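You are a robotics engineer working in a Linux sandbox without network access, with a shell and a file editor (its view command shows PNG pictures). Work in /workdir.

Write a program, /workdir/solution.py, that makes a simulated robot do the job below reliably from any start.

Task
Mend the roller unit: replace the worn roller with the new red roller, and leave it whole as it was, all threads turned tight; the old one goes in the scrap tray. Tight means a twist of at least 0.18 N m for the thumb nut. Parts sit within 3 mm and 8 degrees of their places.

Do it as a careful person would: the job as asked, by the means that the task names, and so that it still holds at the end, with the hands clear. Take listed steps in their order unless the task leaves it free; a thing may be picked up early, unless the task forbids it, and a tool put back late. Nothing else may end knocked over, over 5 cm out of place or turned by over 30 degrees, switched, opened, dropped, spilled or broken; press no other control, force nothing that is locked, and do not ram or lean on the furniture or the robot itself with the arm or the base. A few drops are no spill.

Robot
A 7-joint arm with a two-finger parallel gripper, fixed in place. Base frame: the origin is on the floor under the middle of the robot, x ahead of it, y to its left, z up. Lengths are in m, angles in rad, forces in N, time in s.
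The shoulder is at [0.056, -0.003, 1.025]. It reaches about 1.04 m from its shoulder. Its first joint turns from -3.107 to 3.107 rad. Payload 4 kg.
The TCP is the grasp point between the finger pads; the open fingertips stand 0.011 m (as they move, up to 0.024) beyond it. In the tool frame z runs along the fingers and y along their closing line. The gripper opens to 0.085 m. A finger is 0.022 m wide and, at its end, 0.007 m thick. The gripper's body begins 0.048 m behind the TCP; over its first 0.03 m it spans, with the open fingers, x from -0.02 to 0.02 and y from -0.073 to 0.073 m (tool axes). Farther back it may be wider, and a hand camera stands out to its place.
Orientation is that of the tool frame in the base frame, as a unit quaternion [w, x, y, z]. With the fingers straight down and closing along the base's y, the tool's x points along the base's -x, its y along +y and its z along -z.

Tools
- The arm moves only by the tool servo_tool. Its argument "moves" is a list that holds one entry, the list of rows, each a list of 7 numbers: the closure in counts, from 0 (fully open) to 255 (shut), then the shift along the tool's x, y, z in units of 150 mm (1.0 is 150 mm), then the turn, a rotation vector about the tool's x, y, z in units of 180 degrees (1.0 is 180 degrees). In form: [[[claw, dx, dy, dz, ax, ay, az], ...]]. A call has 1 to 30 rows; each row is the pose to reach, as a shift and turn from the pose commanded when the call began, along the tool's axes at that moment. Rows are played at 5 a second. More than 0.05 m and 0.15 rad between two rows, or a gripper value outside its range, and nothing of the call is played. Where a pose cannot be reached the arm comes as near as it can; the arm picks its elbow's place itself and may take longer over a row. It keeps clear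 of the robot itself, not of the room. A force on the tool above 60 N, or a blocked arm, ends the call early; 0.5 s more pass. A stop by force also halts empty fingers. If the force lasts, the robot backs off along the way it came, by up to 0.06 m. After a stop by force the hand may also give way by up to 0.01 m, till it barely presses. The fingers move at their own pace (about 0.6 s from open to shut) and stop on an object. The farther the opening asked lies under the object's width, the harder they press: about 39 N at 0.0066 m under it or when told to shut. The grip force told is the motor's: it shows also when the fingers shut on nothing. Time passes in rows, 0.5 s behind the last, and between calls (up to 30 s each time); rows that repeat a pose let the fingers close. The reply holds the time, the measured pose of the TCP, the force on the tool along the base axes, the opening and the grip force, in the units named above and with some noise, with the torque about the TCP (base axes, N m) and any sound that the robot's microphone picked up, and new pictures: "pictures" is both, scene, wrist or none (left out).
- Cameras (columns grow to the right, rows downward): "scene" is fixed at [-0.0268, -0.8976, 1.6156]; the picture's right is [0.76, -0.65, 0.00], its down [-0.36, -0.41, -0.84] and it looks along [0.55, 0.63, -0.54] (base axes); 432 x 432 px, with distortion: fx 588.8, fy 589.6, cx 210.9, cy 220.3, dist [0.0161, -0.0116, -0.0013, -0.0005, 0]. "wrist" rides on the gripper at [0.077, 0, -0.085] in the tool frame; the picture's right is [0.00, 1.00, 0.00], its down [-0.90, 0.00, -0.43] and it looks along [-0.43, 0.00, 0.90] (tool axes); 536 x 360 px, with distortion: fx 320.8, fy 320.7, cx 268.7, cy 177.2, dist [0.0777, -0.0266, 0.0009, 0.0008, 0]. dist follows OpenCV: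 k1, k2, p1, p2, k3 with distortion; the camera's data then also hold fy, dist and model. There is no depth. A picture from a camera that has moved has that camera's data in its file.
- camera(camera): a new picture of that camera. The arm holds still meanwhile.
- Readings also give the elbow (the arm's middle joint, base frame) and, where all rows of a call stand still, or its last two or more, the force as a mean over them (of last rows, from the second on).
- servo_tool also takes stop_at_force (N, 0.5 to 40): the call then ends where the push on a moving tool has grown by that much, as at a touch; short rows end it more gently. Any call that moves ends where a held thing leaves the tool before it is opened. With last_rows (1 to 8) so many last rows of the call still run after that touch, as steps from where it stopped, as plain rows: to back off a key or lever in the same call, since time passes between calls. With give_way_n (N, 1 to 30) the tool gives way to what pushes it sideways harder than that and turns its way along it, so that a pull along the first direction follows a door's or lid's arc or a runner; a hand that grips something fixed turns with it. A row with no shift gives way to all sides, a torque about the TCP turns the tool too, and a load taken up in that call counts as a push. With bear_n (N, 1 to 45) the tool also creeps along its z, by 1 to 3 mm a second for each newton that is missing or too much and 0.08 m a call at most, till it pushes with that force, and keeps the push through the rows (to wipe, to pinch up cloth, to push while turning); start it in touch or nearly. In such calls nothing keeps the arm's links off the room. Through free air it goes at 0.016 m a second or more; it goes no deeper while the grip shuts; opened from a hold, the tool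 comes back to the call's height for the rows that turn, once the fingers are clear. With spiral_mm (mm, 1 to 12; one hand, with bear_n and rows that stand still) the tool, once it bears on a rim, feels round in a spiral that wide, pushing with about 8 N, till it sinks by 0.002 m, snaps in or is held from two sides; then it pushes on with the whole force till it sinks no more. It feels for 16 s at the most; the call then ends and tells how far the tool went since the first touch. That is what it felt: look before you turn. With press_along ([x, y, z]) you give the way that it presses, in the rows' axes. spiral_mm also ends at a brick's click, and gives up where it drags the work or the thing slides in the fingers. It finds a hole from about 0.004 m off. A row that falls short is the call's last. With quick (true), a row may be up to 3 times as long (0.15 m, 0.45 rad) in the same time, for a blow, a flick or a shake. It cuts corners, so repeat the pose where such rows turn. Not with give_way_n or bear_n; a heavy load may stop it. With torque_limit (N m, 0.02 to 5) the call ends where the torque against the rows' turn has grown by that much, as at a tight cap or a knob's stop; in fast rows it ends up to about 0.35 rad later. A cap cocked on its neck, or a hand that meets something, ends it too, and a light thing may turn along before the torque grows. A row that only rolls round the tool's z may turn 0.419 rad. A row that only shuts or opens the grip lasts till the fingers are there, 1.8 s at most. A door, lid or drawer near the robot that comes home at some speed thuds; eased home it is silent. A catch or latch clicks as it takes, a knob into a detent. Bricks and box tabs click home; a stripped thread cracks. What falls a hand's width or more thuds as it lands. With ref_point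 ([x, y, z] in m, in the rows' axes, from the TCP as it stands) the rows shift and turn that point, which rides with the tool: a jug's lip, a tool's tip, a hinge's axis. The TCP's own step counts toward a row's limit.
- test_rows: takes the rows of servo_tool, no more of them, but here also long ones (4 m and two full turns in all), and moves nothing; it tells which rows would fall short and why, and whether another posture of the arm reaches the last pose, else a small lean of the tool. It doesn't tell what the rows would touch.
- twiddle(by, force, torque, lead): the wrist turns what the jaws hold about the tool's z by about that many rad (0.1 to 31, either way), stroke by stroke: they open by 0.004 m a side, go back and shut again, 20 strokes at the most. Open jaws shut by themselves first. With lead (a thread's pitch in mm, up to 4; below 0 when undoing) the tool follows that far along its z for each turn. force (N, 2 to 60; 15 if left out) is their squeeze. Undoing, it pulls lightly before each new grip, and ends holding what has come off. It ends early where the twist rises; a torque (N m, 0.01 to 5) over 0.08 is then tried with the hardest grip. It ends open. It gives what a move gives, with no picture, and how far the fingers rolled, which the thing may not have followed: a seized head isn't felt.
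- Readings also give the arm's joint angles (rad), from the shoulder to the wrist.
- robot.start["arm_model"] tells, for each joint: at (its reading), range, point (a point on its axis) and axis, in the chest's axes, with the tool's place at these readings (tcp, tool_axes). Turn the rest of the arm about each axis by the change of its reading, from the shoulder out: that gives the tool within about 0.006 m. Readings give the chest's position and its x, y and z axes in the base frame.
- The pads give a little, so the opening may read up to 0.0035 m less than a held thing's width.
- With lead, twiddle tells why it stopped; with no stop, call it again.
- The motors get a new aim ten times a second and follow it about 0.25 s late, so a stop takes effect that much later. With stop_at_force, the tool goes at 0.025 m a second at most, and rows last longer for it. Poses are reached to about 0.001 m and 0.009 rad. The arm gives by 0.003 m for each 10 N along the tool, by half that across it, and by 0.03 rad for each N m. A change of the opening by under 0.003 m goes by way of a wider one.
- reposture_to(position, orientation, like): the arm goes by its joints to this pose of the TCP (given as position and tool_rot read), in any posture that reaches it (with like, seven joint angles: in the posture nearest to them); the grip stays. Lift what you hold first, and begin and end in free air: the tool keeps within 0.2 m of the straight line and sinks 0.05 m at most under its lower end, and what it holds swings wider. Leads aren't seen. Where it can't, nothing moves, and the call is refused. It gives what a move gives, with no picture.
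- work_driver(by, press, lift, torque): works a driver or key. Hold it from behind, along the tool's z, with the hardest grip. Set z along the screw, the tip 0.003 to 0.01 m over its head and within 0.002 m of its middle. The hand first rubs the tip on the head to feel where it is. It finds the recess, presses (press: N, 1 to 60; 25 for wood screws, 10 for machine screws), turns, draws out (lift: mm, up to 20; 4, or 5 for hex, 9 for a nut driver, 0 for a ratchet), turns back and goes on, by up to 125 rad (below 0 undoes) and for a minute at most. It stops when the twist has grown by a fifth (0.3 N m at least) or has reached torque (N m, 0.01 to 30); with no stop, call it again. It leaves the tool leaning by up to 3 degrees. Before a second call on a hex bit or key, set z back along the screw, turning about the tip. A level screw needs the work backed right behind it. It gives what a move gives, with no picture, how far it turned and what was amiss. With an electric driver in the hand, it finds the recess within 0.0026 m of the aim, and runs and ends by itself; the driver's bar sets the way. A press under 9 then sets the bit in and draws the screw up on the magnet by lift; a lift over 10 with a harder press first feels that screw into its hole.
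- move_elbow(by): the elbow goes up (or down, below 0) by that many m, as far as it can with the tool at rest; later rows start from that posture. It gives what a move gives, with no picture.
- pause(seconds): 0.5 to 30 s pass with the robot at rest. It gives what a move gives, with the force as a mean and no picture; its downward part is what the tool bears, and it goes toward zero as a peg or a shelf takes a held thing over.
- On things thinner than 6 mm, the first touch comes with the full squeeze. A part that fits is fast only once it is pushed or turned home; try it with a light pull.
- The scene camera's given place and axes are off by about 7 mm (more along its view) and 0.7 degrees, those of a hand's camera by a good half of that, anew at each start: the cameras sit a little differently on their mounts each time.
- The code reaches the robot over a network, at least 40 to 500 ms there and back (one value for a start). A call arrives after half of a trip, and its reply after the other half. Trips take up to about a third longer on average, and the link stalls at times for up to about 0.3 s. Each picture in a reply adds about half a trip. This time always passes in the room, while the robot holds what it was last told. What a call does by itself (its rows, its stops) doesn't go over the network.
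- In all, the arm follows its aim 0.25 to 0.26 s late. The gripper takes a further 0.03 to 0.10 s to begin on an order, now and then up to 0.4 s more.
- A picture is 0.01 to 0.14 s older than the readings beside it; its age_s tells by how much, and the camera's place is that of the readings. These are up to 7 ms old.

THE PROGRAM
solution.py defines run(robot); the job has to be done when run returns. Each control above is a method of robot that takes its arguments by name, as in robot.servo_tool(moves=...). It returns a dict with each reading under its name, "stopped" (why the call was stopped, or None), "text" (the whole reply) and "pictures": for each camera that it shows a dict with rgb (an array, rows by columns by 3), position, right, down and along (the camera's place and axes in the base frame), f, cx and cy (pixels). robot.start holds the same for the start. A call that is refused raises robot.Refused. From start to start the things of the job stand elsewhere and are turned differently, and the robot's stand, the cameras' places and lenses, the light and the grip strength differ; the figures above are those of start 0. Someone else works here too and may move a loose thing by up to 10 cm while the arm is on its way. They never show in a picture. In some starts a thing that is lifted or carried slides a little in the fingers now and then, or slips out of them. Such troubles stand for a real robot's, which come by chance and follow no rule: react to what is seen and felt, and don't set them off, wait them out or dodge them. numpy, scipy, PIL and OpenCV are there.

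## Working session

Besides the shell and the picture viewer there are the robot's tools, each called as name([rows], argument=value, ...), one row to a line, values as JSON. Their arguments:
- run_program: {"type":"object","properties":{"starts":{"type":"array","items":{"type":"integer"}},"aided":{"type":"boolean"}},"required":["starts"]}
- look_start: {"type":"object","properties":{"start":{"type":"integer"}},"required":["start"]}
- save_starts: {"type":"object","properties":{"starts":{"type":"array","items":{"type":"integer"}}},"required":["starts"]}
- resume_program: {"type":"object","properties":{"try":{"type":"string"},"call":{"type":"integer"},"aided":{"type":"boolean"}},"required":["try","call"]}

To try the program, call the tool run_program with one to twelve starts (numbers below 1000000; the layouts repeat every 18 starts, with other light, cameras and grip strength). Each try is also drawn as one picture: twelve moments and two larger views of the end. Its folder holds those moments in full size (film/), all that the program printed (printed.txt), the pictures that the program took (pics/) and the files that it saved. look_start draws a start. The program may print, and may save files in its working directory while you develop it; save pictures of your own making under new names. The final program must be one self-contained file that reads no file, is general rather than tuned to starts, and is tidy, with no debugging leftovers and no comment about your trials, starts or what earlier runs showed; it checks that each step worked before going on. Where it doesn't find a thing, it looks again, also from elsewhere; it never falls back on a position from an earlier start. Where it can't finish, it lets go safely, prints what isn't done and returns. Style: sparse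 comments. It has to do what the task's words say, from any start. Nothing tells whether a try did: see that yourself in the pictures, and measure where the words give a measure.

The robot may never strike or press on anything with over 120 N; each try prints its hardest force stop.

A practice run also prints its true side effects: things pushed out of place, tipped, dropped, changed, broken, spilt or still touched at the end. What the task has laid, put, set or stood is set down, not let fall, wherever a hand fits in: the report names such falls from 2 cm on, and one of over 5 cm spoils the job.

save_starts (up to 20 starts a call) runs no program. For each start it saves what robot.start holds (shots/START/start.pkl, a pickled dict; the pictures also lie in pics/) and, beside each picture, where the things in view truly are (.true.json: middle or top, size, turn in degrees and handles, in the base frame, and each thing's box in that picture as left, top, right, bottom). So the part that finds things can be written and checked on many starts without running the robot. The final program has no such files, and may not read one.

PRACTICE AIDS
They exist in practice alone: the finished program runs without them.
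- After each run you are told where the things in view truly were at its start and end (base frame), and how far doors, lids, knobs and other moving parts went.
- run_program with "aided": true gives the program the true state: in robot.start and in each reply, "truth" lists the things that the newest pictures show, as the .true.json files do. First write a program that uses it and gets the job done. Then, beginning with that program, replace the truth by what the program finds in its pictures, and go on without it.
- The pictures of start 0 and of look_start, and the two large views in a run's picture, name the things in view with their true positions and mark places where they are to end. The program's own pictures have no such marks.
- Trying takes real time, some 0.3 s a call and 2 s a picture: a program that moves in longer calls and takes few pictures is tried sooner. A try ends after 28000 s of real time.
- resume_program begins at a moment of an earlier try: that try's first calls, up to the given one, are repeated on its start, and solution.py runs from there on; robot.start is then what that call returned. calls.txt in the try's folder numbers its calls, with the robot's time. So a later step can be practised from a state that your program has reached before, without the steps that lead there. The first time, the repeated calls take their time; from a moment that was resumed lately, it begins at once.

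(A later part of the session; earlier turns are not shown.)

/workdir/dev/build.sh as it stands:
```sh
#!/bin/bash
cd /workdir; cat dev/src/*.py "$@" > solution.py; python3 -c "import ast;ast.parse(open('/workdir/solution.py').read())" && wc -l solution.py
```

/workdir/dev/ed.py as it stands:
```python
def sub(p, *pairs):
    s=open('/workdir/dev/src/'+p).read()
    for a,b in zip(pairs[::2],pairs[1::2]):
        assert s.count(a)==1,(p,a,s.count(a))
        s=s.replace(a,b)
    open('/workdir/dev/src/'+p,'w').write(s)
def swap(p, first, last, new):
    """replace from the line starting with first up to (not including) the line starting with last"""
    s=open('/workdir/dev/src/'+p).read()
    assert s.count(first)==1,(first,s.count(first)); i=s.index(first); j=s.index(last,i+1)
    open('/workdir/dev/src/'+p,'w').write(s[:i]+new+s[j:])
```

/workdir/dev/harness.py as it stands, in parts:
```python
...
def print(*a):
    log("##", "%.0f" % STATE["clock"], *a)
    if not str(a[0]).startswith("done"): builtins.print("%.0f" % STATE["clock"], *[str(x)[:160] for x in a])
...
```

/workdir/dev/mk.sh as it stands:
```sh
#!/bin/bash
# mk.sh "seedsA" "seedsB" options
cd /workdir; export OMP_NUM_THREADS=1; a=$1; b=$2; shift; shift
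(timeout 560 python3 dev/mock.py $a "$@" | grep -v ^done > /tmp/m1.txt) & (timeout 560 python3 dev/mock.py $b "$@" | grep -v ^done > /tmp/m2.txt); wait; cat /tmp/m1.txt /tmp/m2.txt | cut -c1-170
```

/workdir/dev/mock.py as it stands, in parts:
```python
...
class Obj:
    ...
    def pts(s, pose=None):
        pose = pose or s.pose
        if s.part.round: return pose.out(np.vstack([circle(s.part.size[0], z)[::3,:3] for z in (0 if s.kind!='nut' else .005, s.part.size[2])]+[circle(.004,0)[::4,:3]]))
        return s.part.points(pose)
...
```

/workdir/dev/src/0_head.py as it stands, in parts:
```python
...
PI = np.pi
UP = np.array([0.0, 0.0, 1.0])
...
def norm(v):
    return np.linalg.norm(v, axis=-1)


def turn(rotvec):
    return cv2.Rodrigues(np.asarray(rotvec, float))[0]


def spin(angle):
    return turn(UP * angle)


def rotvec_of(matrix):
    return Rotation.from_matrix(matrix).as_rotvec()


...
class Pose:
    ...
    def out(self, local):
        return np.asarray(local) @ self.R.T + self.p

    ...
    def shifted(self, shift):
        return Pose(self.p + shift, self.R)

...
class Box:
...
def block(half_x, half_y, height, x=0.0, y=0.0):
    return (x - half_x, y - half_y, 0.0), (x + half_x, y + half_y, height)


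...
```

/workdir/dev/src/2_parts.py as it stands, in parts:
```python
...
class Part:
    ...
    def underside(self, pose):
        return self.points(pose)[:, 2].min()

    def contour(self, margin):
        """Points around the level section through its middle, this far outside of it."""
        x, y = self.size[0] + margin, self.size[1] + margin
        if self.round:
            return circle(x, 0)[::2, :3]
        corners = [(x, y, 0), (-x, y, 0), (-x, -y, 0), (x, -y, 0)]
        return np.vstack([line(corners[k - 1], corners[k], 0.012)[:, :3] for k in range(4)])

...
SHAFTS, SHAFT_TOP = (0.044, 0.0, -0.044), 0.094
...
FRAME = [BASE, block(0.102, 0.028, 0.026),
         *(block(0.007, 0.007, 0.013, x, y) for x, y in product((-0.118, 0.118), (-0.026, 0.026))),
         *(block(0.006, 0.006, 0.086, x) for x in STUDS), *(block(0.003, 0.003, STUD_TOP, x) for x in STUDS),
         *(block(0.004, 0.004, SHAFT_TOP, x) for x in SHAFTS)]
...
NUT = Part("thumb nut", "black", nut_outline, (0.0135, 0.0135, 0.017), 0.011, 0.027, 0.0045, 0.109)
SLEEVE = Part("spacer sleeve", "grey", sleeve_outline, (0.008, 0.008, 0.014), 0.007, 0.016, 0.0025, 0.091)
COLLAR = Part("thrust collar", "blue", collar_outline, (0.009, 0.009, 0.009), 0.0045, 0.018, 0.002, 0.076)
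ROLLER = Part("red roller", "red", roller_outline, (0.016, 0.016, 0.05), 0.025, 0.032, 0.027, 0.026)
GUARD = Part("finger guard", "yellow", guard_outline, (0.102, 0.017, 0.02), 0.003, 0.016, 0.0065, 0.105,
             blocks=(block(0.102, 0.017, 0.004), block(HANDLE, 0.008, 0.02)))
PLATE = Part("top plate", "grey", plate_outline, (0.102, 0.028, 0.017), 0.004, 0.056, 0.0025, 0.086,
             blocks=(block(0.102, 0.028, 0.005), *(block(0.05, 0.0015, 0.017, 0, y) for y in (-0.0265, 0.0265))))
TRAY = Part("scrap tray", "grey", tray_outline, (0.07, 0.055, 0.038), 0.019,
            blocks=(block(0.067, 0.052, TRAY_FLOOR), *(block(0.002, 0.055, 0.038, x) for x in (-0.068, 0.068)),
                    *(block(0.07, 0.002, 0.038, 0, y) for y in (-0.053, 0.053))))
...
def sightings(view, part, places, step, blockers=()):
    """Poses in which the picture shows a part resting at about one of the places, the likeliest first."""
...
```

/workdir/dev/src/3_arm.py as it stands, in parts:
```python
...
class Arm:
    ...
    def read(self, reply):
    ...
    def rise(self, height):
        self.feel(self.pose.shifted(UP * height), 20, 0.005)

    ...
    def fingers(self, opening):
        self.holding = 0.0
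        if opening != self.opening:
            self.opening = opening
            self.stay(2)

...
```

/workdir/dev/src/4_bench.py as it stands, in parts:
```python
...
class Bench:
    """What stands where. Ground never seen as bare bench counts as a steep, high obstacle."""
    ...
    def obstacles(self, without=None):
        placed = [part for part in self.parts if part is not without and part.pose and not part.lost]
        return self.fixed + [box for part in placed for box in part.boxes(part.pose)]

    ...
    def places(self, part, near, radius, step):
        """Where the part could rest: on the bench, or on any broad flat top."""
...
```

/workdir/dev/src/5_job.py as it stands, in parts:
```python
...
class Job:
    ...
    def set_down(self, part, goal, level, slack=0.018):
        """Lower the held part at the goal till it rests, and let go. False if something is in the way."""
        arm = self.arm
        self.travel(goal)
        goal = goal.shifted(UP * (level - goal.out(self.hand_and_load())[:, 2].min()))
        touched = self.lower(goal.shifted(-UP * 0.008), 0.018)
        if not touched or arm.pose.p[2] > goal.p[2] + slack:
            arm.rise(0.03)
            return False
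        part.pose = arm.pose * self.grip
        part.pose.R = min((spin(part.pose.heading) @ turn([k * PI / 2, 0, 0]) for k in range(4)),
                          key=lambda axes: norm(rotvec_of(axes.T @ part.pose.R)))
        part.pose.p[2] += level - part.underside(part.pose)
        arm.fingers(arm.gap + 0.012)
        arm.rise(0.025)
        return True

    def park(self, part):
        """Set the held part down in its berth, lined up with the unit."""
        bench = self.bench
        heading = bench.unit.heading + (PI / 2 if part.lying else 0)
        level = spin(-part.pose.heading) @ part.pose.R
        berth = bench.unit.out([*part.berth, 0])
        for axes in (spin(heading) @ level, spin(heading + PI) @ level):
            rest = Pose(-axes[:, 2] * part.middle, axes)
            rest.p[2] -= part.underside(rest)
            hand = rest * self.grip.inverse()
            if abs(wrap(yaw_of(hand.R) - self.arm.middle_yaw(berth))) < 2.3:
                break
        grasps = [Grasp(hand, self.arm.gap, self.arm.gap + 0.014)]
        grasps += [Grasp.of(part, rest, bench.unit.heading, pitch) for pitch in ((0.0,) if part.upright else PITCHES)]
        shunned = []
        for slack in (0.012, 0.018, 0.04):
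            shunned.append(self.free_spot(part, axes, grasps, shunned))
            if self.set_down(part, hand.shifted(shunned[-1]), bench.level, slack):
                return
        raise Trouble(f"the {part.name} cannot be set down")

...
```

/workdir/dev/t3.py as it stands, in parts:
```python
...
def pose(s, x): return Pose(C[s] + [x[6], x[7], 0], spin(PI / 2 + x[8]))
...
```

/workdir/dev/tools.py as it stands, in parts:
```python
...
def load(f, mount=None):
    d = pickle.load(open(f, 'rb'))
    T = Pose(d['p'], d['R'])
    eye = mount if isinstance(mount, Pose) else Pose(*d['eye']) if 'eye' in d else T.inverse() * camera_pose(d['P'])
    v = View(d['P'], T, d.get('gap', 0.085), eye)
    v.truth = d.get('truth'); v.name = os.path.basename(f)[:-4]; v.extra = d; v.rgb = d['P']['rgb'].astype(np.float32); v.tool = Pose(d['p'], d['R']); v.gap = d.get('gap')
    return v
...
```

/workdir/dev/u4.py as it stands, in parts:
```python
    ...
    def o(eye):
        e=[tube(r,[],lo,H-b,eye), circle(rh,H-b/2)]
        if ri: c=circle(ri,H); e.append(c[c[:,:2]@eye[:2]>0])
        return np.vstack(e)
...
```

```bash
cd /workdir; cat dev/mock.py; echo -----; cat dev/mock2.py; echo ----; cat dev/tools.py
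```

```text
"""Rough kinematic stand-in for the robot, only to shake out logic errors."""
exec(open('/workdir/dev/tools.py').read())
import sys
LEVEL = 0.74
COL = dict(black=(38,38,42), yellow=(205,170,30), grey=(125,125,128), blue=(40,90,180), red=(190,45,40), brown=(130,88,62), steel=(185,185,185), dark=(52,50,58), white=(220,222,225), tray=(88,92,104), bench=(85,125,105), floor=(45,50,55), finger=(50,50,50))
def bx(lo, hi, c): return ('box', vec(*lo), vec(*hi), COL[c])
def cy(r, z0, z1, c, x=0, y=0): return ('cyl', vec(x-r, y-r, z0), vec(x+r, y+r, z1), COL[c])
def hole(r, z, x=0): return ('cyl', vec(x-r,-r,z-0.0001), vec(x+r,r,z+0.0001), (12,12,12))
SH = dict(
 nut=[cy(.0135,.005,.017,'black'), cy(.0088,0,.005,'black'), hole(.0033,.017), hole(.0033,0)],
 sleeve=[cy(.008,0,.014,'grey'), hole(.0037,.014), hole(.0037,0)],
 collar=[cy(.009,0,.009,'blue'), hole(.0046,.009), hole(.0046,0)],
 red=[cy(.0158,0,.05,'red'), cy(.0075,-.00005,.05005,'steel'), hole(.0046,.0501), hole(.0046,-.0001)],
 worn=[cy(.0158,0,.05,'brown'), cy(.0075,-.00005,.05005,'steel'), hole(.0046,.0501), hole(.0046,-.0001)],
 guard=[bx(*block(.102,.017,.004),'yellow'), ('box',vec(-.0375,-.007,.004),vec(.0375,.007,.02),(225,190,40)), hole(.0036,.004,.088), hole(.0036,.004,-.088)],
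 plate=[bx(*block(.102,.028,.005),'grey'), *(bx(*block(.05,.001,.0165,0,y),'steel') for y in (-.027,.027)), *(hole(.0046,.005,x) for x in SHAFTS), *(hole(.0036,.005,x) for x in STUDS)],
 tray=[bx(*b,'tray') for b in TRAY.blocks])
PROTO = dict(nut=NUT, sleeve=SLEEVE, collar=COLLAR, red=ROLLER, worn=ROLLER, guard=GUARD, plate=PLATE, tray=TRAY)
class Obj:
    def __init__(s, kind, pose, station=None):
        s.kind, s.pose, s.part, s.station, s.thread = kind, pose, PROTO[kind], station, None
    def pts(s, pose=None):
        pose = pose or s.pose
        if s.part.round: return pose.out(np.vstack([circle(s.part.size[0], z)[::3,:3] for z in (0 if s.kind!='nut' else .005, s.part.size[2])]+[circle(.004,0)[::4,:3]]))
        return s.part.points(pose)
class Refused(Exception): pass
class Mock:
    Refused = Refused
    def __init__(s, seed, drop=0.0, slide=0.0, move=0.0):
        s.rng = r = np.random.default_rng(seed); s.drop, s.slide, s.move = drop, slide, move
        s.unit = Pose(vec(r.choice([.56,.66,.71,.71]), r.uniform(-.15,0), LEVEL), spin(PI/2+r.uniform(-.02,.02)))
        at = lambda k, x: Obj(k, s.unit*Pose(vec(x,0,PROTO[k].seat), np.eye(3)), x)
        w = SHAFTS[r.integers(3)]; s.w = w
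        s.objs = [at('nut',.088), at('nut',-.088), at('guard',0), at('sleeve',.088), at('sleeve',-.088), at('plate',0), at('collar',w), at('worn',w)]
        for o in s.objs[:2]: o.thread = 0.0
        s.objs.append(Obj('tray', s.unit*Pose(vec(r.uniform(.24,.36), r.uniform(-.08,.12),0), spin(r.uniform(-.5,.5)))))
        s.objs.append(Obj('red', s.unit*Pose(vec(*[(-.3,-.07),(-.2,.15),(0.0,.09),(-.1,-.075),(-.25,.05)][r.integers(5)],0), np.eye(3))))
        s.frame = [bx(*BASE,'dark'), bx(*block(.102,.028,.026),'grey'), *(cy(.0077,.007,.0075,'steel',x,y) for x,y in product((-.118,.118),(-.026,.026))),
            *(cy(.006,0,.086,'steel',x) for x in STUDS), *(cy(.003,0,STUD_TOP,'steel',x) for x in STUDS), *(cy(.004,0,SHAFT_TOP,'steel',x) for x in SHAFTS),
            *(cy(.0115,.026,.076,'white',x) for x in SHAFTS if x!=w), *(cy(.009,.076,.085,'blue',x) for x in SHAFTS if x!=w)]
        s.leaf = s.unit*Pose(vec(0,-.17,0), turn([.45,0,0]))
        s.tool = Pose(vec(.2462,-.2844,1.1123), tool_axes(0)); s.yaw = 0.0; s.gap = .085; s.held = None; s.clock = 0.; s.calls = 0; s.pics = 0; s.events = []
        c = np.array([[0,1,0],[-.9024,0,-.4309],[-.4309,0,.9024]]).T
        s.eye0 = Pose(vec(.077,0,-.085), c); s.eye = s.eye0*Pose(r.normal(0,.002,3), turn(r.normal(0,.004,3)))
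        s.K = dict(f=320.8, fy=320.7, cx=268.7, cy=177.2, dist=np.array([.0777,-.0266,.0009,.0008,0]))
        u, v = np.meshgrid((np.arange(1072)+.5)/2-.5, (np.arange(720)+.5)/2-.5)
        n = cv2.undistortPoints(np.dstack([u,v]).reshape(-1,1,2), np.array([[320.8,0,268.7],[0,320.7,177.2],[0,0,1]]), s.K['dist']).reshape(720,1072,2)
        s.rays = np.dstack([n, np.ones((720,1072))]).astype(np.float32)
        s.start = s.reply(None, True); s.start['arm_model'] = pickle.load(open('/workdir/shots/0/start.pkl','rb'))['arm_model']; s.start['chest position'] = [0,0,1.025]
    def note(s, t): s.events.append(t); print('[mock]', t)
    def render(s):
        cam = s.tool*s.eye; Z = np.full((720,1072), 1e9, np.float32); im = np.empty((720,1072,3), np.float32); im[:] = COL['floor']
        h, tp = s.gap/2, fingertip(s.gap)
        items = [(ORIGIN, [bx((s.unit.p[0]-.37,-.7,.7),(1.1,.55,LEVEL),'bench')]), (s.unit, s.frame), (s.leaf, [bx((-.16,-.003,0),(.16,0,.29),'white')]),
                 (s.tool, [b for sd in (-1,1) for b in (bx((-.011,min(sd*h,sd*(h+.007)),-.03),(.011,max(sd*h,sd*(h+.007)),tp),'finger'), bx((-.016,min(sd*h,sd*(h+.03)),-.07),(.016,max(sd*h,sd*(h+.03)),tp-.04),'finger'), bx((-.02,min(sd*h,sd*(h+.045)),-.07),(.02,max(sd*h,sd*(h+.045)),tp-.055),'finger'))])]
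        items += [(o.pose, SH[o.kind]) for o in s.objs]
        for pose, shapes in items:
            o = pose.into(cam.p).astype(np.float32); M = (pose.R.T@cam.R).astype(np.float32); light = (vec(.3,.2,.93)@pose.R)
            for kind, lo, hi, col in shapes:
                c = cam.into(pose.out(np.array(list(product(*zip(lo,hi))))))
                if c[:,2].max() < .01: continue
                if c[:,2].min() > .01:
                    n = c[:,:2]/c[:,2:]; uv = np.vstack([n,n*1.08])*641+[537,354]; u0,v0 = np.clip(uv.min(0)-6,0,[1072,720]).astype(int); u1,v1 = np.clip(uv.max(0)+6,0,[1072,720]).astype(int)
                    if u1<=u0 or v1<=v0: continue
                else: u0,v0,u1,v1 = 0,0,1072,720
                d = s.rays[v0:v1,u0:u1]@M.T+np.float32(1e-9); t0 = (lo.astype(np.float32)-o)/d; t1 = (hi.astype(np.float32)-o)/d; a, b = np.minimum(t0,t1), np.maximum(t0,t1)
                if kind=='box':
                    t = np.maximum(np.maximum(a[...,0],a[...,1]),a[...,2]); e = np.minimum(np.minimum(b[...,0],b[...,1]),b[...,2])
                    sh = np.where(t==a[...,2], abs(light[2]), np.where(t==a[...,1], abs(light[1]), abs(light[0])))
                else:
                    q = o[:2]-(lo+hi)[:2]/2; A = d[...,0]**2+d[...,1]**2; B = d[...,0]*q[0]+d[...,1]*q[1]; D = B*B-A*(q@q-((hi-lo)[0]/2)**2); sq = np.sqrt(np.maximum(D,0))
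                    t = np.maximum((-B-sq)/A, a[...,2]); e = np.where(D>0, np.minimum((-B+sq)/A, b[...,2]), -1); sh = np.where(t==a[...,2], .6+.4*abs(light[2]), .3)
                m = (t<e)&(t>.01)&(t<Z[v0:v1,u0:u1]); Z[v0:v1,u0:u1][m] = t[m]; im[v0:v1,u0:u1][m] = (.55+.5*sh[m])[:,None]*vec(*col)
        im = cv2.GaussianBlur(cv2.resize(im,(536,360),interpolation=cv2.INTER_AREA),(0,0),.6)+s.rng.normal(0,1.0,(360,536,3))
        g = s.tool*s.eye0; s.pics += 1
        return dict(rgb=np.clip(im,0,255).astype(np.uint8), position=g.p, right=g.R[:,0], down=g.R[:,1], along=g.R[:,2], **s.K)
    def mid(s): return PI+np.arctan2(s.tool.p[1]+.003, s.tool.p[0]-.056)
    def reply(s, stopped, pic=False):
        s.calls += 1
        if s.calls > 6000: raise RuntimeError('budget')
        x,y,z,w = Rotation.from_matrix(s.tool.R).as_quat()
        return {'truth':[dict(name=o.kind,centre=np.round(o.pose.p,4),yaw=round(o.pose.heading,2),tilt=round(o.pose.R[2,2],1)) for o in s.objs if o.station is None], 'position':np.round(s.tool.p,4).tolist(), 'tool_rot':[w,x,y,z], 'finger_gap':s.gap, 'joint angles':[0]*6+[s.yaw-s.mid()], 'stopped':stopped, 'text':str(stopped), 'clock':s.clock, 'grasp_force':0, 'contact_force':[0,0,0], 'moment':[0,0,s.__dict__.get('mz',0)], 'pictures':{'wrist':s.render()} if pic else {}}
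    def reposture_to(s, position, orientation, like=None):
        w,x,y,z = orientation; s.tool = Pose(vec(*position), Rotation.from_quat([x,y,z,w]).as_matrix()); s.yaw = yaw_of(s.tool.R)%(2*PI); s.clock += 12
        return s.reply(None)
    def pause(s, seconds): s.clock += seconds; return s.reply(None)
    def solids(s, skip):
        out = [(n, Box(s.unit, lo, hi)) for n,(k,lo,hi,c) in enumerate(s.frame)]+[('leaflet',Box(s.leaf,(-.16,-.003,0),(.16,0,.29))), ('bench',Box(ORIGIN,(0,-1,0),(2,1,LEVEL)))]
        for o in s.objs:
            if o is not skip: out += [(o.kind, Box(o.pose, lo*vec(k,k,1), hi*vec(k,k,1))) for kind,lo,hi,c in SH[o.kind] if hi[2]-lo[2]>.001 for k in [.85 if kind=='cyl' else 1]]
        return out
    def pin(s, o, pose):
        """Station if the part is lined up with its pins."""
        q = s.unit.into(pose.p)
        if pose.R[2,2]<.99 or o.kind=='tray': return None
        for x in (0,) if not o.part.round else STUDS if o.kind in ('nut','sleeve') else (s.w,):
            if np.hypot(q[0]-x,q[1]) < .0022 and (o.part.round or abs(wrap(pose.heading-s.unit.heading,PI))<.02): return x
    def floor(s, o, x):
        below = dict(nut=('guard',), guard=('sleeve',), sleeve=('plate',), plate=(), collar=('red','worn'), red=(), worn=())[o.kind]
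        if below and not any(p.kind in below and p.station is not None for p in s.objs): s.note('BAD nothing under '+o.kind) if 'BAD nothing under '+o.kind not in s.events else 0
        return LEVEL+o.part.seat+(THREAD_LENGTH if o.kind=='nut' else 0)
    def top(s, o): return LEVEL+(STUD_TOP if o.kind in ('nut','sleeve','guard','plate') else SHAFT_TOP)
    def blocked(s, tool):
        o = s.held; pts = tool.out(s.hp)
        if norm(tool.out(-UP*.31)-vec(.0556,-.003,1.025))>.735: return 'BAD out of reach'
        if o:
            pose = tool*s.grip; x = s.pin(o, pose)
            if o.thread is not None:
                if abs(tool.p[2]-s.z0-(o.thread-s.t0))>.0022: return 'thread'
            elif o.station is not None and x is None and pose.p[2]<s.top(o): return 'BAD sideways on studs'
            elif x is not None:
                if pose.p[2] < s.floor(o,x)-.0005: return 'seat'
            else: pts = np.vstack([pts, o.pts(pose)])
        lo, hi = pts.min(0), pts.max(0)
        for n,b in s.sol:
            if (b.pose.p-norm(b.half)<hi).all() and (b.pose.p+norm(b.half)>lo).all() and b.top>lo[2] and b.distance(pts).min() < -.0004: return 'hit %s'%n
    def land(s, o, scatter):
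        r = s.rng; mid = o.pose.out(UP*o.part.middle); x = s.pin(o, o.pose)
        if x is not None and o.pose.p[2]<s.top(o)+.005:
            o.pose = s.unit*Pose(vec(x,0,s.floor(o,x)-LEVEL), np.eye(3)); o.station = x; return
        o.station = None; rests = o.part.rests()
        for k in range(300):
            if scatter: axes, h = rests[r.choice([0,0,len(rests)-1,r.integers(len(rests)),r.integers(len(rests))])]; axes = axes if o.part.round else spin(o.pose.heading+r.normal(0,.3))
            else:
                axes = min((spin(o.pose.heading)@turn([j*PI/2,0,0]) for j in range(4)), key=lambda a: norm(rotvec_of(a.T@o.pose.R))); h = 0
            p = mid+(r.normal(0,.01+.001*k,3) if scatter else 0); pose = Pose(p-axes[:,2]*o.part.middle, axes)
            fl = LEVEL+(TRAY_FLOOR if s.objs[8].part.boxes(s.objs[8].pose)[0].plan_distance(p)<0 else 0)
            fall = o.pts(pose)[:,2].min()-fl; pose.p[2] -= fall
            if not scatter:
                if fall>.004: s.note('BAD let fall %s %.3f'%(o.kind,fall)); return s.land(o, True)
                break
            if min(b.distance(o.pts(pose)+UP*.001).min() for n,b in s.solids(o)) > 0: break
        o.pose = pose
        if scatter: s.note('landed %s at %s R22 %.1f'%(o.kind, np.round(s.unit.into(pose.p),3), pose.R[2,2]))
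    def claw(s, want):
        if s.held:
            if want>s.gap+.001:
                o, s.held = s.held, None
                if o.thread is None: s.land(o, False)
                s.gap = want
            return
        if want<s.gap:
            best = None
            for o in s.objs:
                if o.kind=='tray': continue
                q = np.vstack([s.tool.into(Box(o.pose,lo,hi).points(.002)) for k,lo,hi,c in SH[o.kind]]) if not o.part.round else s.tool.into(o.pose.out(np.vstack([circle(o.part.size[0],z)[:,:3] for z in np.linspace(.005*(o.kind=='nut'),o.part.size[2],12)])))
                q = q[(abs(q[:,0])<.011)&(q[:,2]<fingertip(o.part.width))&(q[:,2]>-.03)&(abs(q[:,1])<s.gap/2+.0005)]
                if len(q) and np.ptp(q[:,1])>want and (best is None or np.ptp(q[:,1])>best[0]): best = (np.ptp(q[:,1]), (q[:,1].max()+q[:,1].min())/2, o)
            if best:
                w, c, o = best
                if o.station is None:
                    o.pose = o.pose.shifted(-s.tool.R[:,1]*c)
                    if not o.part.round or abs(o.pose.R[2,2])<.5: o.pose = Pose(o.pose.p, spin(wrap(yaw_of(s.tool.R)-o.pose.heading, PI/2))@o.pose.R)
                s.held, s.grip, s.gap, s.z0, s.t0 = o, s.tool.inverse()*o.pose, w-.001, s.tool.p[2], o.thread
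                return
        s.gap = want
    def step(s, goal, limit=None):
        a = s.tool; rv = rotvec_of(a.R.T@goal.R); n = int(max(1, norm(goal.p-a.p)/(.001 if norm(goal.p-a.p)<.006 else .003)))
        for k in range(1,n+1):
            t = Pose(a.p+(goal.p-a.p)*k/n, a.R@turn(rv*k/n)); why = s.blocked(t)
            if why: return why
            dy = wrap(yaw_of(t.R)-yaw_of(s.tool.R)); s.yaw += dy; s.tool = t; o = s.held
            if abs(s.yaw-s.mid())>3.05: s.note('BAD wrist limit')
            if o and o.kind=='nut' and o.thread is None and dy<-.05 and s.pin(o,o.pose) is not None and o.pose.p[2]<LEVEL+NUT.seat+THREAD_LENGTH+.0006: o.thread = s.t0 = THREAD_LENGTH; s.z0 = t.p[2]
            if o and o.thread is not None:
                o.thread += dy/2/PI*.001; o.station = s.pin(o,o.pose); o.pose = Pose(s.unit.out([o.station,0,NUT.seat+o.thread]), (t*s.grip).R)
                s.mz = max(0,-o.thread)*3600
                if o.thread>THREAD_LENGTH: o.thread = None
                elif o.thread<0 and dy<0 and limit: o.thread = max(o.thread,-limit/3600); s.mz = -o.thread*3600; return 'torque'
            elif o:
                o.pose = t*s.grip; o.station = s.pin(o,o.pose) if o.pose.p[2]<s.top(o) else None
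    def servo_tool(s, moves, pictures=None, stop_at_force=None, bear_n=None, spiral_mm=None, torque_limit=None, **kw):
        rows = np.array(moves[0]); assert 1<=len(rows)<=30 and rows.shape[1]==7, rows.shape
        base = s.tool; goals = [base*Pose(r[1:4]*.15, turn(r[4:]*PI)) for r in rows]
        for a,b in zip([base]+goals, goals):
            rv = rotvec_of(a.R.T@b.R)
            if norm(a.p-b.p)>.05 or norm(rv)>(.419 if norm(rv[:2])<1e-4 else .15): raise Refused('row too long %.3f %.3f'%(norm(a.p-b.p),norm(rv)))
        s.clock += .8; why = None
        if not s.held and s.rng.random()<s.move and norm(goals[-1].p-base.p)>.08:
            o = s.objs[s.rng.integers(len(s.objs))]
            if o.station is None:
                p = o.pose.shifted(spin(s.rng.uniform(0,7))@vec(s.rng.uniform(.04,.1),0,0))
                if min(b.distance(o.pts(p)+UP*.03).min() for n,b in s.solids(o))>.015 and min(b.distance(o.pts(p)+UP*.003).min() for n,b in s.solids(o) if n!='bench')>.015 and not any(q.kind=='worn' and norm(q.pose.p-s.objs[8].pose.p)<.06 and o.kind in('tray','worn') for q in s.objs): o.pose = p; s.note('moved '+o.kind)
        for r,g in zip(rows, goals):
            s.claw(WIDEST*(1-r[0]/255)); s.hp = hand_points(s.gap); s.sol = s.solids(s.held)
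            if bear_n:
                for _ in range(20):
                    if s.step(s.tool.shifted(-UP*.0002)): break
                g = Pose(s.tool.p, g.R)
            s.clock += max(.2, norm(g.p-s.tool.p)/.025 if stop_at_force else 0)
            why = s.step(g, torque_limit)
            if why:
                if why!='torque' and not stop_at_force or 'BAD' in why: s.note('BAD crash: '+why)
                break
            o = s.held
            if o and o.station is None and not stop_at_force and norm(r[1:4])>.1:
                if s.rng.random()<s.drop:
                    s.note('slipped '+o.kind); s.held = None; s.land(o, True); s.gap = 0; why = 'held thing left'; break
                if s.rng.random()<s.slide: s.note('slid '+o.kind); s.grip.p += vec(s.rng.normal(0,.002),0,s.rng.uniform(0,.004))
        return s.reply(why, pictures=='wrist')
    def twiddle(s, by, force, torque, lead):
        g = s.gap; s.claw(0); o = s.held; s.clock += 5
        if not o or o.thread is None: s.note('BAD twiddle on nothing'); return s.reply(None)
        o.thread -= by/2/PI*.001; done = o.thread<-torque/3600; o.thread = max(o.thread,-torque/3600); o.pose.p[2] = LEVEL+NUT.seat+o.thread; s.claw(.0416)
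        return s.reply('the twist at the wrist rose to the torque asked for' if done else None)
    def verdict(s):
        ok = all(o.station is not None for o in s.objs if o.kind not in ('worn','tray')) and all(o.thread is not None and o.thread<-.18/3600 for o in s.objs[:2]) and norm((s.objs[7].pose.p-s.objs[8].pose.p)[:2])<.05
        return ok, [e for e in s.events if 'BAD' in e]
if __name__=='__main__':
    import traceback
    kw = dict(a.split('=') for a in sys.argv[1:] if '=' in a)
    for seed in [int(a) for a in sys.argv[1:] if '=' not in a]:
        os.makedirs('/tmp/mock%d'%seed, exist_ok=True); os.chdir('/tmp/mock%d'%seed); os.system('rm -f *.pkl')
        for f in sorted(glob.glob('/workdir/dev/src/[25]*.py')): exec(compile(open(f).read(), f, 'exec'))
        exec(open('/workdir/dev/harness.py').read()); CFG['budget']=4000
        m = Mock(seed, **{k:float(v) for k,v in kw.items()}); t = time.time()
        try: run(m)
        except Exception: traceback.print_exc(file=sys.stdout); cv2.imwrite('/tmp/mock_%d.png'%seed, m.render()['rgb'][:,:,::-1])
        builtins.print('SEED', seed, m.verdict(), 'clock %.0f calls %d pics %d real %.0f'%(m.clock, m.calls, m.pics, time.time()-t), flush=True)
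-----
"""Focused recovery trials in the stand-in: one dropped part, then one transfer."""
src=open('/workdir/dev/mock.py').read().split("if __name__")[0]; exec(src)
import traceback
def trial(seed):
    m=Mock(seed); r=m.rng; job=Job(m); b=job.bench; STATE.update(clock=0,calls=0,pics=0)
    m.reposture_to((.52,0,1.0),(0,-.70710678,.70710678,0)); job.arm.read(m.reply(None)); job.arm.eye=m.eye
    b.level=LEVEL; job.place_unit(m.unit)
    x,y=b.cells[...,0],b.cells[...,1]; q=m.unit.into(b.cells); b.inland=-np.minimum.reduce([x-(m.unit.p[0]-.37),y+.7,.55-y,np.maximum(q[...,1]+.16,abs(q[...,0])-.17)]).astype(np.float32)
    del b.fixed[len(FRAME)+SHAFTS.index(m.w)]; job.worn.station=job.new.station=job.collar.station=m.w
    P=[*job.nuts,job.guard,*job.sleeves,job.plate,job.collar,job.worn,job.tray,job.new]
    k=r.choice([0,1,2,3,4,5,6,7,9]) if 'k' not in KW else int(r.choice(KW['k'].split(',')))
    for i,(p,o) in enumerate(zip(P,m.objs)):
        if i<min(k,7): o.pose=m.unit*Pose(vec(*p.berth,0),np.eye(3)); o.station=o.thread=None
        p.pose=Pose(o.pose.p.copy(),o.pose.R)
    if k==9: m.objs[7].pose=job.worn.pose=m.objs[8].pose.shifted(UP*.004); m.objs[7].station=None
    p,o=P[k],m.objs[k]; o.station=o.thread=None
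    end=m.objs[8].pose.p if k==7 else o.pose.p if k==9 else m.unit.out([*p.berth,0]); t=r.uniform(.1,1)**1.5
    at=(1-t)*b.seat(p).p+t*end; at[2]=LEVEL+.13
    o.pose=Pose(at,m.unit.R); p.pose=Pose(at.copy(),m.unit.R); p.lost=True; m.land(o,True)
    job.arm.robot=Tap(m); t0=time.time()
    try:
        job.transfer(p,*((job.is_in_tray,job.scrap) if k==7 else (job.is_seated,job.insert) if k==9 else (job.is_aside,job.park)))
        ok=norm(p.pose.p-o.pose.p)<.003 and (k==7 or o.pose.R[2,2]>.9 or o.kind!='nut' and o.pose.R[2,2]<-.9)
    except Trouble as e: ok=str(e)
    except Exception: ok=traceback.format_exc()[-400:]
    L=[l[3:].strip() for l in open('log.txt') if l.startswith('##')]
    builtins.print(seed,'OK ' if ok==True else 'FAIL %s'%ok,'%.0fs pics %d real %.0f'%(m.clock,m.pics,time.time()-t0),'|'.join(x.split(': ')[-1].replace('[mock] ','')[:60] for x in L[:5]),flush=True)
KW=dict(a.split('=') for a in sys.argv[3:])
for seed in range(int(sys.argv[1]),int(sys.argv[2])):
    os.makedirs('/tmp/mock%d'%seed,exist_ok=True); os.chdir('/tmp/mock%d'%seed); os.system('rm -f *.pkl')
    for f in sorted(glob.glob('/workdir/dev/src/[25]*.py')): exec(compile(open(f).read(),f,'exec'))
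    exec(open('/workdir/dev/harness.py').read()); print=lambda *a: log('##',*a)
    trial(seed)
----
import pickle, glob, os, time
for _f in sorted(glob.glob('/workdir/dev/src/*.py')): exec(compile(open(_f).read(), _f, 'exec'))
def load(f, mount=None):
    d = pickle.load(open(f, 'rb'))
    T = Pose(d['p'], d['R'])
    eye = mount if isinstance(mount, Pose) else Pose(*d['eye']) if 'eye' in d else T.inverse() * camera_pose(d['P'])
    v = View(d['P'], T, d.get('gap', 0.085), eye)
    v.truth = d.get('truth'); v.name = os.path.basename(f)[:-4]; v.extra = d; v.rgb = d['P']['rgb'].astype(np.float32); v.tool = Pose(d['p'], d['R']); v.gap = d.get('gap')
    return v
def overlay(v, items, sc=3, crop=None, blockers=(), text=''):
    im = cv2.resize(np.clip((v.rgb / 255) ** 0.8 * 255, 0, 255).astype(np.uint8)[:, :, ::-1], None, fx=sc, fy=sc, interpolation=cv2.INTER_CUBIC)
    for outline, pose in items:
        for u in v.trace(outline, pose, blockers)[1]:
            cv2.circle(im, tuple(int(round(t * 4)) for t in (u + 0.5) * sc - 0.5), 4, (255, 0, 255), -1, cv2.LINE_AA, 2)
    if crop is not None:
        u = (v.project(crop[0]) * sc).astype(int); h = int(crop[1] * sc)
        im = cv2.copyMakeBorder(im, 2000, 2000, 2000, 2000, 0)[u[1] + 2000 - h:u[1] + 2000 + h, u[0] + 2000 - h:u[0] + 2000 + h].copy()
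    cv2.putText(im, v.name + ' ' + text, (3, 12), 0, 0.4, (0, 255, 255), 1)
    return im
def sheet(ims, cols, out='/tmp/b.png'):
    h = max(i.shape[0] for i in ims); w = max(i.shape[1] for i in ims); rows = -(-len(ims) // cols)
    M = np.zeros((rows * h, cols * w, 3), np.uint8)
    for k, i in enumerate(ims): M[(k // cols) * h:(k // cols) * h + i.shape[0], (k % cols) * w:(k % cols) * w + i.shape[1]] = i
    cv2.imwrite(out, M)
```

```bash
cd /workdir; sed -n 335,362p dev/src/5_job.py; ls runs | head -60; ls runs/008_start3 | head -20; cat runs/008_start3/printed.txt | head
```

```text
    def close_on(self, grasp):
        arm = self.arm
        arm.fingers(grasp.opening)
        if norm((arm.pose.p - grasp.pose.p)[:2]) > 0.004 or norm(rotvec_of(arm.pose.R.T @ grasp.pose.R)) > 0.05:
            self.travel(grasp.pose)
        self.failed_grasps.append(grasp)
        if arm.feel(grasp.pose.shifted(UP * 0.001), 6, 0.004):
            arm.rise(0.03)
            raise Mishap("the fingers met something on the way down")
        arm.settle(grasp.pose)
        arm.fingers(SHUT)
        if arm.gap < 0.5 * grasp.width:
            arm.fingers(grasp.opening)
            raise Mishap("the fingers did not close on it")
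        self.failed_grasps.clear()

    def take_hold(self, part, grasp):
        if part.round and not part.lying:
            part.pose = Pose(part.pose.p, spin(yaw_of(grasp.R) - part.pose.heading) @ part.pose.R)
        self.carried, self.grip = part, grasp.inverse() * part.pose
        self.grip.p += (grasp.p - self.arm.pose.p) @ grasp.R * vec(1, 0, 1)
        self.arm.holding = self.arm.gap

    def pick(self, part):
        if not self.over_seat(part):
            grasp = self.choose_grasp(part, part.pose)
            if grasp is None:
002_start8
003_start8
004_start8
005_start0
005_start1
005_start10
005_start11
005_start14
005_start2
005_start3
005_start5
006_start17
006_start3
006_start5
006_start7
007_start3
008_start0
008_start11
008_start3
008_start5
001_survey.pkl
002_survey.pkl
003_survey.pkl
004_survey.pkl
005_survey.pkl
006_calibrate.pkl
007_calibrate.pkl
008_calibrate.pkl
009_calibrate.pkl
010_calibrate.pkl
011_see_on_studs.pkl
012_see_loose.pkl
013_see_on_studs.pkl
014_see_loose.pkl
015_see_on_studs.pkl
016_see_loose.pkl
017_see_on_studs.pkl
018_see_loose.pkl
019_see_on_studs.pkl
020_see_loose.pkl
739 right spacer sleeve: it has slid in the fingers
794 right spacer sleeve: it has slid in the fingers
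882 left spacer sleeve: it has slid in the fingers
clock 1307 calls 608 pics 65
```

View /workdir/start0/pics/000_scene.png

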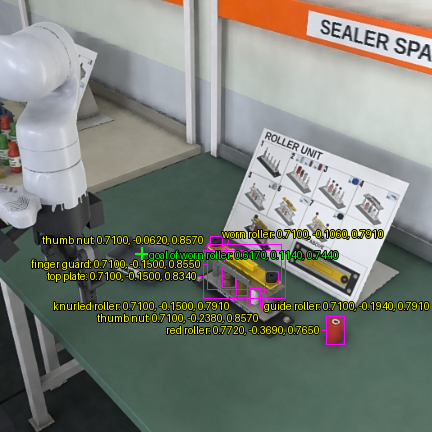

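```bash
cd /workdir; cat > /tmp/e.py <<'EOF'
exec(open('/workdir/dev/ed.py').read())
sub('2_parts.py', '''    def contour(self, margin):''', '''    def settled(self, pose, level):
        """The rest that it tips into from this pose."""
        x, y, z = pose.R[:, 2]
        heading, tip = (np.arctan2(x, -y), PI / 2) if abs(z) < 0.7 else (pose.heading, 0 if z > 0 else PI)
        axes = spin(heading) @ turn([tip, 0, 0])
        rest = Pose(pose.out(UP * self.middle) - axes[:, 2] * self.middle, axes)
        return rest.shifted(UP * (level - self.underside(rest)))

    def contour(self, margin):''')
swap('5_job.py', '        part.pose = arm.pose * self.grip\n        part.pose.R = min(', '        arm.fingers(arm.gap + 0.012)\n        arm.rise(0.025)', '        part.pose = part.settled(arm.pose * self.grip, level)\n')
sub('5_job.py', '''            rest = Pose(-axes[:, 2] * part.middle, axes)
            rest.p[2] -= part.underside(rest)
''', '''            rest = part.settled(Pose(-axes[:, 2] * part.middle, axes), 0.0)
''')
EOF
python3 /tmp/e.py
python3 - <<'EOF'
s=open('/workdir/dev/mock.py').read()
a="""                axes = min((spin(o.pose.heading)@turn([j*PI/2,0,0]) for j in range(4)), key=lambda a: norm(rotvec_of(a.T@o.pose.R))); h = 0"""
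b="""                axes = o.part.settled(o.pose, 0).R; h = 0"""
assert a in s; s=s.replace(a,b)
a="fall = o.pts(pose)[:,2].min()-fl; pose.p[2] -= fall"
b="fall = o.pts(pose)[:,2].min()-fl; pose.p[2] -= fall; fall = o.pts()[:,2].min()-fl"
assert a in s; s=s.replace(a,b)
open('/workdir/dev/mock.py','w').write(s)
EOF
python3 - <<'EOF'
import pickle,glob
d=pickle.load(open('/workdir/runs/008_start3/020_see_loose.pkl','rb'))
print(d.keys()); print(d['truth']); print(d['parts'].keys(), d['unit'])
import os
for r in sorted(glob.glob('/workdir/runs/00[678]*')): print(r,len(glob.glob(r+'/*.pkl')))
d=pickle.load(open(sorted(glob.glob('/workdir/runs/006_start3/052*.pkl'))[0],'rb')); print(d.keys())
EOF
cat dev/u4.py | head -40
```

```text
dict_keys(['P', 'p', 'R', 'gap', 'eye', 'truth', 'clock', 'unit', 'held', 'parts'])
[{'name': 'red roller', 'centre': [0.669, -0.258, 0.765], 'size': [0.032, 0.031, 0.05], 'yaw': 137.0, 'tilt': 0, 'foot_top_z': [0.74, 0.79]}, {'name': 'knurled roller', 'centre': [0.66, -0.05, 0.791], 'size': [0.024, 0.023, 0.05], 'yaw': -90.0, 'tilt': 0, 'foot_top_z': [0.766, 0.816]}, {'name': 'guide roller', 'centre': [0.66, -0.094, 0.791], 'size': [0.022, 0.021, 0.05], 'yaw': -90.0, 'tilt': 0, 'foot_top_z': [0.766, 0.816]}, {'name': 'top plate', 'centre': [0.66, -0.05, 0.834], 'size': [0.204, 0.056, 0.017], 'yaw': -90.0, 'tilt': 0, 'foot_top_z': [0.826, 0.843]}, {'name': 'finger guard', 'centre': [0.45, -0.05, 0.75], 'size': [0.204, 0.034, 0.02], 'yaw': -90.0, 'tilt': 0, 'foot_top_z': [0.74, 0.76]}, {'name': 'spacer sleeve', 'centre': [0.536, -0.186, 0.747], 'size': [0.016, 0.015, 0.014], 'yaw': -90.0, 'tilt': 0, 'foot_top_z': [0.74, 0.754]}, {'name': 'thumb nut', 'centre': [0.475, 0.09, 0.748], 'size': [0.028, 0.027, 0.017], 'yaw': -110.0, 'tilt': 0, 'foot_top_z':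 [0.74, 0.757]}, {'name': 'thumb nut', 'centre': [0.476, -0.191, 0.748], 'size': [0.028, 0.027, 0.017], 'yaw': -93.0, 'tilt': 0, 'foot_top_z': [0.74, 0.757]}, {'name': 'worn roller', 'centre': [0.66, -0.006, 0.791], 'size': [0.032, 0.031, 0.05], 'yaw': -90.0, 'tilt': 0, 'foot_top_z': [0.766, 0.816]}, {'name': 'unit scrap', 'top': [0.627, 0.278, 0.744], 'size': [0.134, 0.104], 'yaw': -81.0}, {'name': 'roller unit leaflet', 'centre': [0.933, -0.12, 0.873], 'size': [0.42, 0.193, 0.265], 'yaw': -77.0, 'tilt': 0, 'foot_top_z': [0.74, 1.005]}]
dict_keys(['left thumb nut', 'right thumb nut', 'left spacer sleeve', 'right spacer sleeve', 'finger guard', 'top plate', 'red roller', 'scrap tray']) (array([ 0.65992965, -0.04983053,  0.73979744]), array([[-9.23296286e-04, -9.99999574e-01,  3.04529064e-09],
       [ 9.99999574e-01, -9.23296286e-04,  1.69283342e-09],
       [-1.69002099e-09,  3.04685233e-09,  1.00000000e+00]]))
/workdir/runs/006_start17 74
/workdir/runs/006_start3 71
/workdir/runs/006_start5 73
/workdir/runs/006_start7 74
/workdir/runs/007_start3 13
/workdir/runs/008_start0 30
/workdir/runs/008_start11 55
/workdir/runs/008_start3 65
/workdir/runs/008_start5 53
dict_keys(['P', 'p', 'R', 'gap', 'truth', 'rep'])
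exec(open('/workdir/dev/u2.py').read().split("if __name__")[0])
def data(key):
    D=[]
    for r in sorted(glob.glob('/workdir/runs/008_start*')):
        L=open(f'{r}/log.txt').read().split('\n'); seen=set()
        for i,l in enumerate(L):
            if l.startswith('     ev ') and key in l and L[i-1].startswith('   PIC') and l.split()[1] in ('see_on_studs','see_loose','gauge'):
                v=load(f'{r}/'+L[i-1].split()[1]+'.pkl'); name=l.split('[')[0].split(None,2)[2].rsplit(None,1)[0]; p,R,_,_=v.extra['parts'][name]; kind=l.split()[1]
                if kind=='see_on_studs':
                    if name in seen: continue
                    seen.add(name)
                else: p=vec(*map(float,l.split('[')[1].split(']')[0].split()))
                D.append((kind,v,Pose(p,R)))
    return D
def mk(R,H,r,b,ri,rh,lo):
    def o(eye):
        e=[tube(r,[],lo,H-b,eye), circle(rh,H-b/2)]
        if ri: c=circle(ri,H); e.append(c[c[:,:2]@eye[:2]>0])
        return np.vstack(e)
    return o
def score(D,o):
    out={}
    for kind,v,pose in D:
        if kind=='see_on_studs': s=v.support(o,pose)
        else: s=v.align(o,pose,lattice(.0008,.0002))[0]
        out.setdefault(kind,[]).append(s)
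    return out
for key,H,x0 in (('sleeve',.014,[.008,.0007,.007,.0037,.0003]),('collar',.009,[.009,.0007,.008,.0046,.0003]),('collar',.009,[.009,.0007,0,.0046,.0003])):
    D=data(key); x=np.array(x0); f=lambda x: np.mean([np.mean(s) for s in score(D,mk(0,H,*x)).values()]); best=f(x)
    print(key,'old',{k:np.round([np.min(s),np.mean(s)],2) for k,s in score(D,proto(key).outline).items()})
    for it in range(5):
        for k in range(5):
            if not x0[k]: continue
            for d in (-.0002,.0002,-.0001,.0001):
                y=x.copy(); y[k]+=d; s=f(y)
                if s>best: best,x=s,y
    print(key,np.round(x,4),{k:np.round([np.min(s),np.mean(s)],2) for k,s in score(D,mk(0,H,*x)).items()})
```

```bash
cd /workdir; dev/mk.sh "1 3" "2 4"
```

```text
clock 962 calls 453 pics 54
SEED 1 (np.True_, []) clock 962 calls 454 pics 55 real 97
clock 985 calls 465 pics 55
SEED 3 (np.True_, []) clock 985 calls 466 pics 56 real 115
clock 961 calls 453 pics 54
SEED 2 (np.True_, []) clock 961 calls 454 pics 55 real 91
clock 982 calls 465 pics 55
SEED 4 (np.True_, []) clock 982 calls 466 pics 56 real 119
```

```bash
cd /workdir; dev/build.sh dev/harness.py; cat > dev/u5.py <<'EOF'
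"""Sightings of round parts over whole real pictures: true ones and phantoms."""
exec(open('/workdir/dev/tools.py').read())
import sys
def bench_of(v):
    b=Bench(v.extra['unit'][0][2]); b.unit=Pose(*v.extra['unit']); b.inland[:]=-1
    b.fixed=[Box(b.unit,*c) for c in FRAME+[block(.012,.012,.085,x) for x in SHAFTS]]
    for n,(p,R,lost,st) in v.extra['parts'].items():
        proto=NUT if 'nut' in n else SLEEVE if 'sleeve' in n else GUARD if 'guard' in n else PLATE if 'plate' in n else COLLAR if 'collar' in n else TRAY if 'tray' in n else replace(ROLLER,colour='brown') if 'worn' in n else ROLLER
        b.parts.append(replace(proto,name=n,pose=Pose(p,R),station=st))
    return b
if __name__=='__main__':
  out=[]
  for r in sys.argv[2:]:
    for f in sorted(glob.glob(f'/workdir/runs/{r}/*.pkl'))[5::2]:
        v=load(f)
        if v.extra['held'] or not v.extra['unit']: continue
        b=bench_of(v)
        for part in b.parts:
            if part.name not in ('left thumb nut','left spacer sleeve','thrust collar','worn roller','red roller'): continue
            ob=b.obstacles(part)
            for s,pose in sightings(v,part,b.places(part,v.tool.p,.2,.008),.008,ob):
                if s>.3: out.append((f,part.name,s,pose.p,pose.R,norm(pose.p-part.pose.p)<.003 and pose.R[2,2]>.9))
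        pickle.dump(out,open(sys.argv[1],'wb'))
EOF
(OMP_NUM_THREADS=1 nohup python3 dev/u5.py /tmp/fp1.pkl 008_start3 008_start5 008_start11 008_start0 > /tmp/fp1.txt 2>&1 &)
```

```text
1497 solution.py
```

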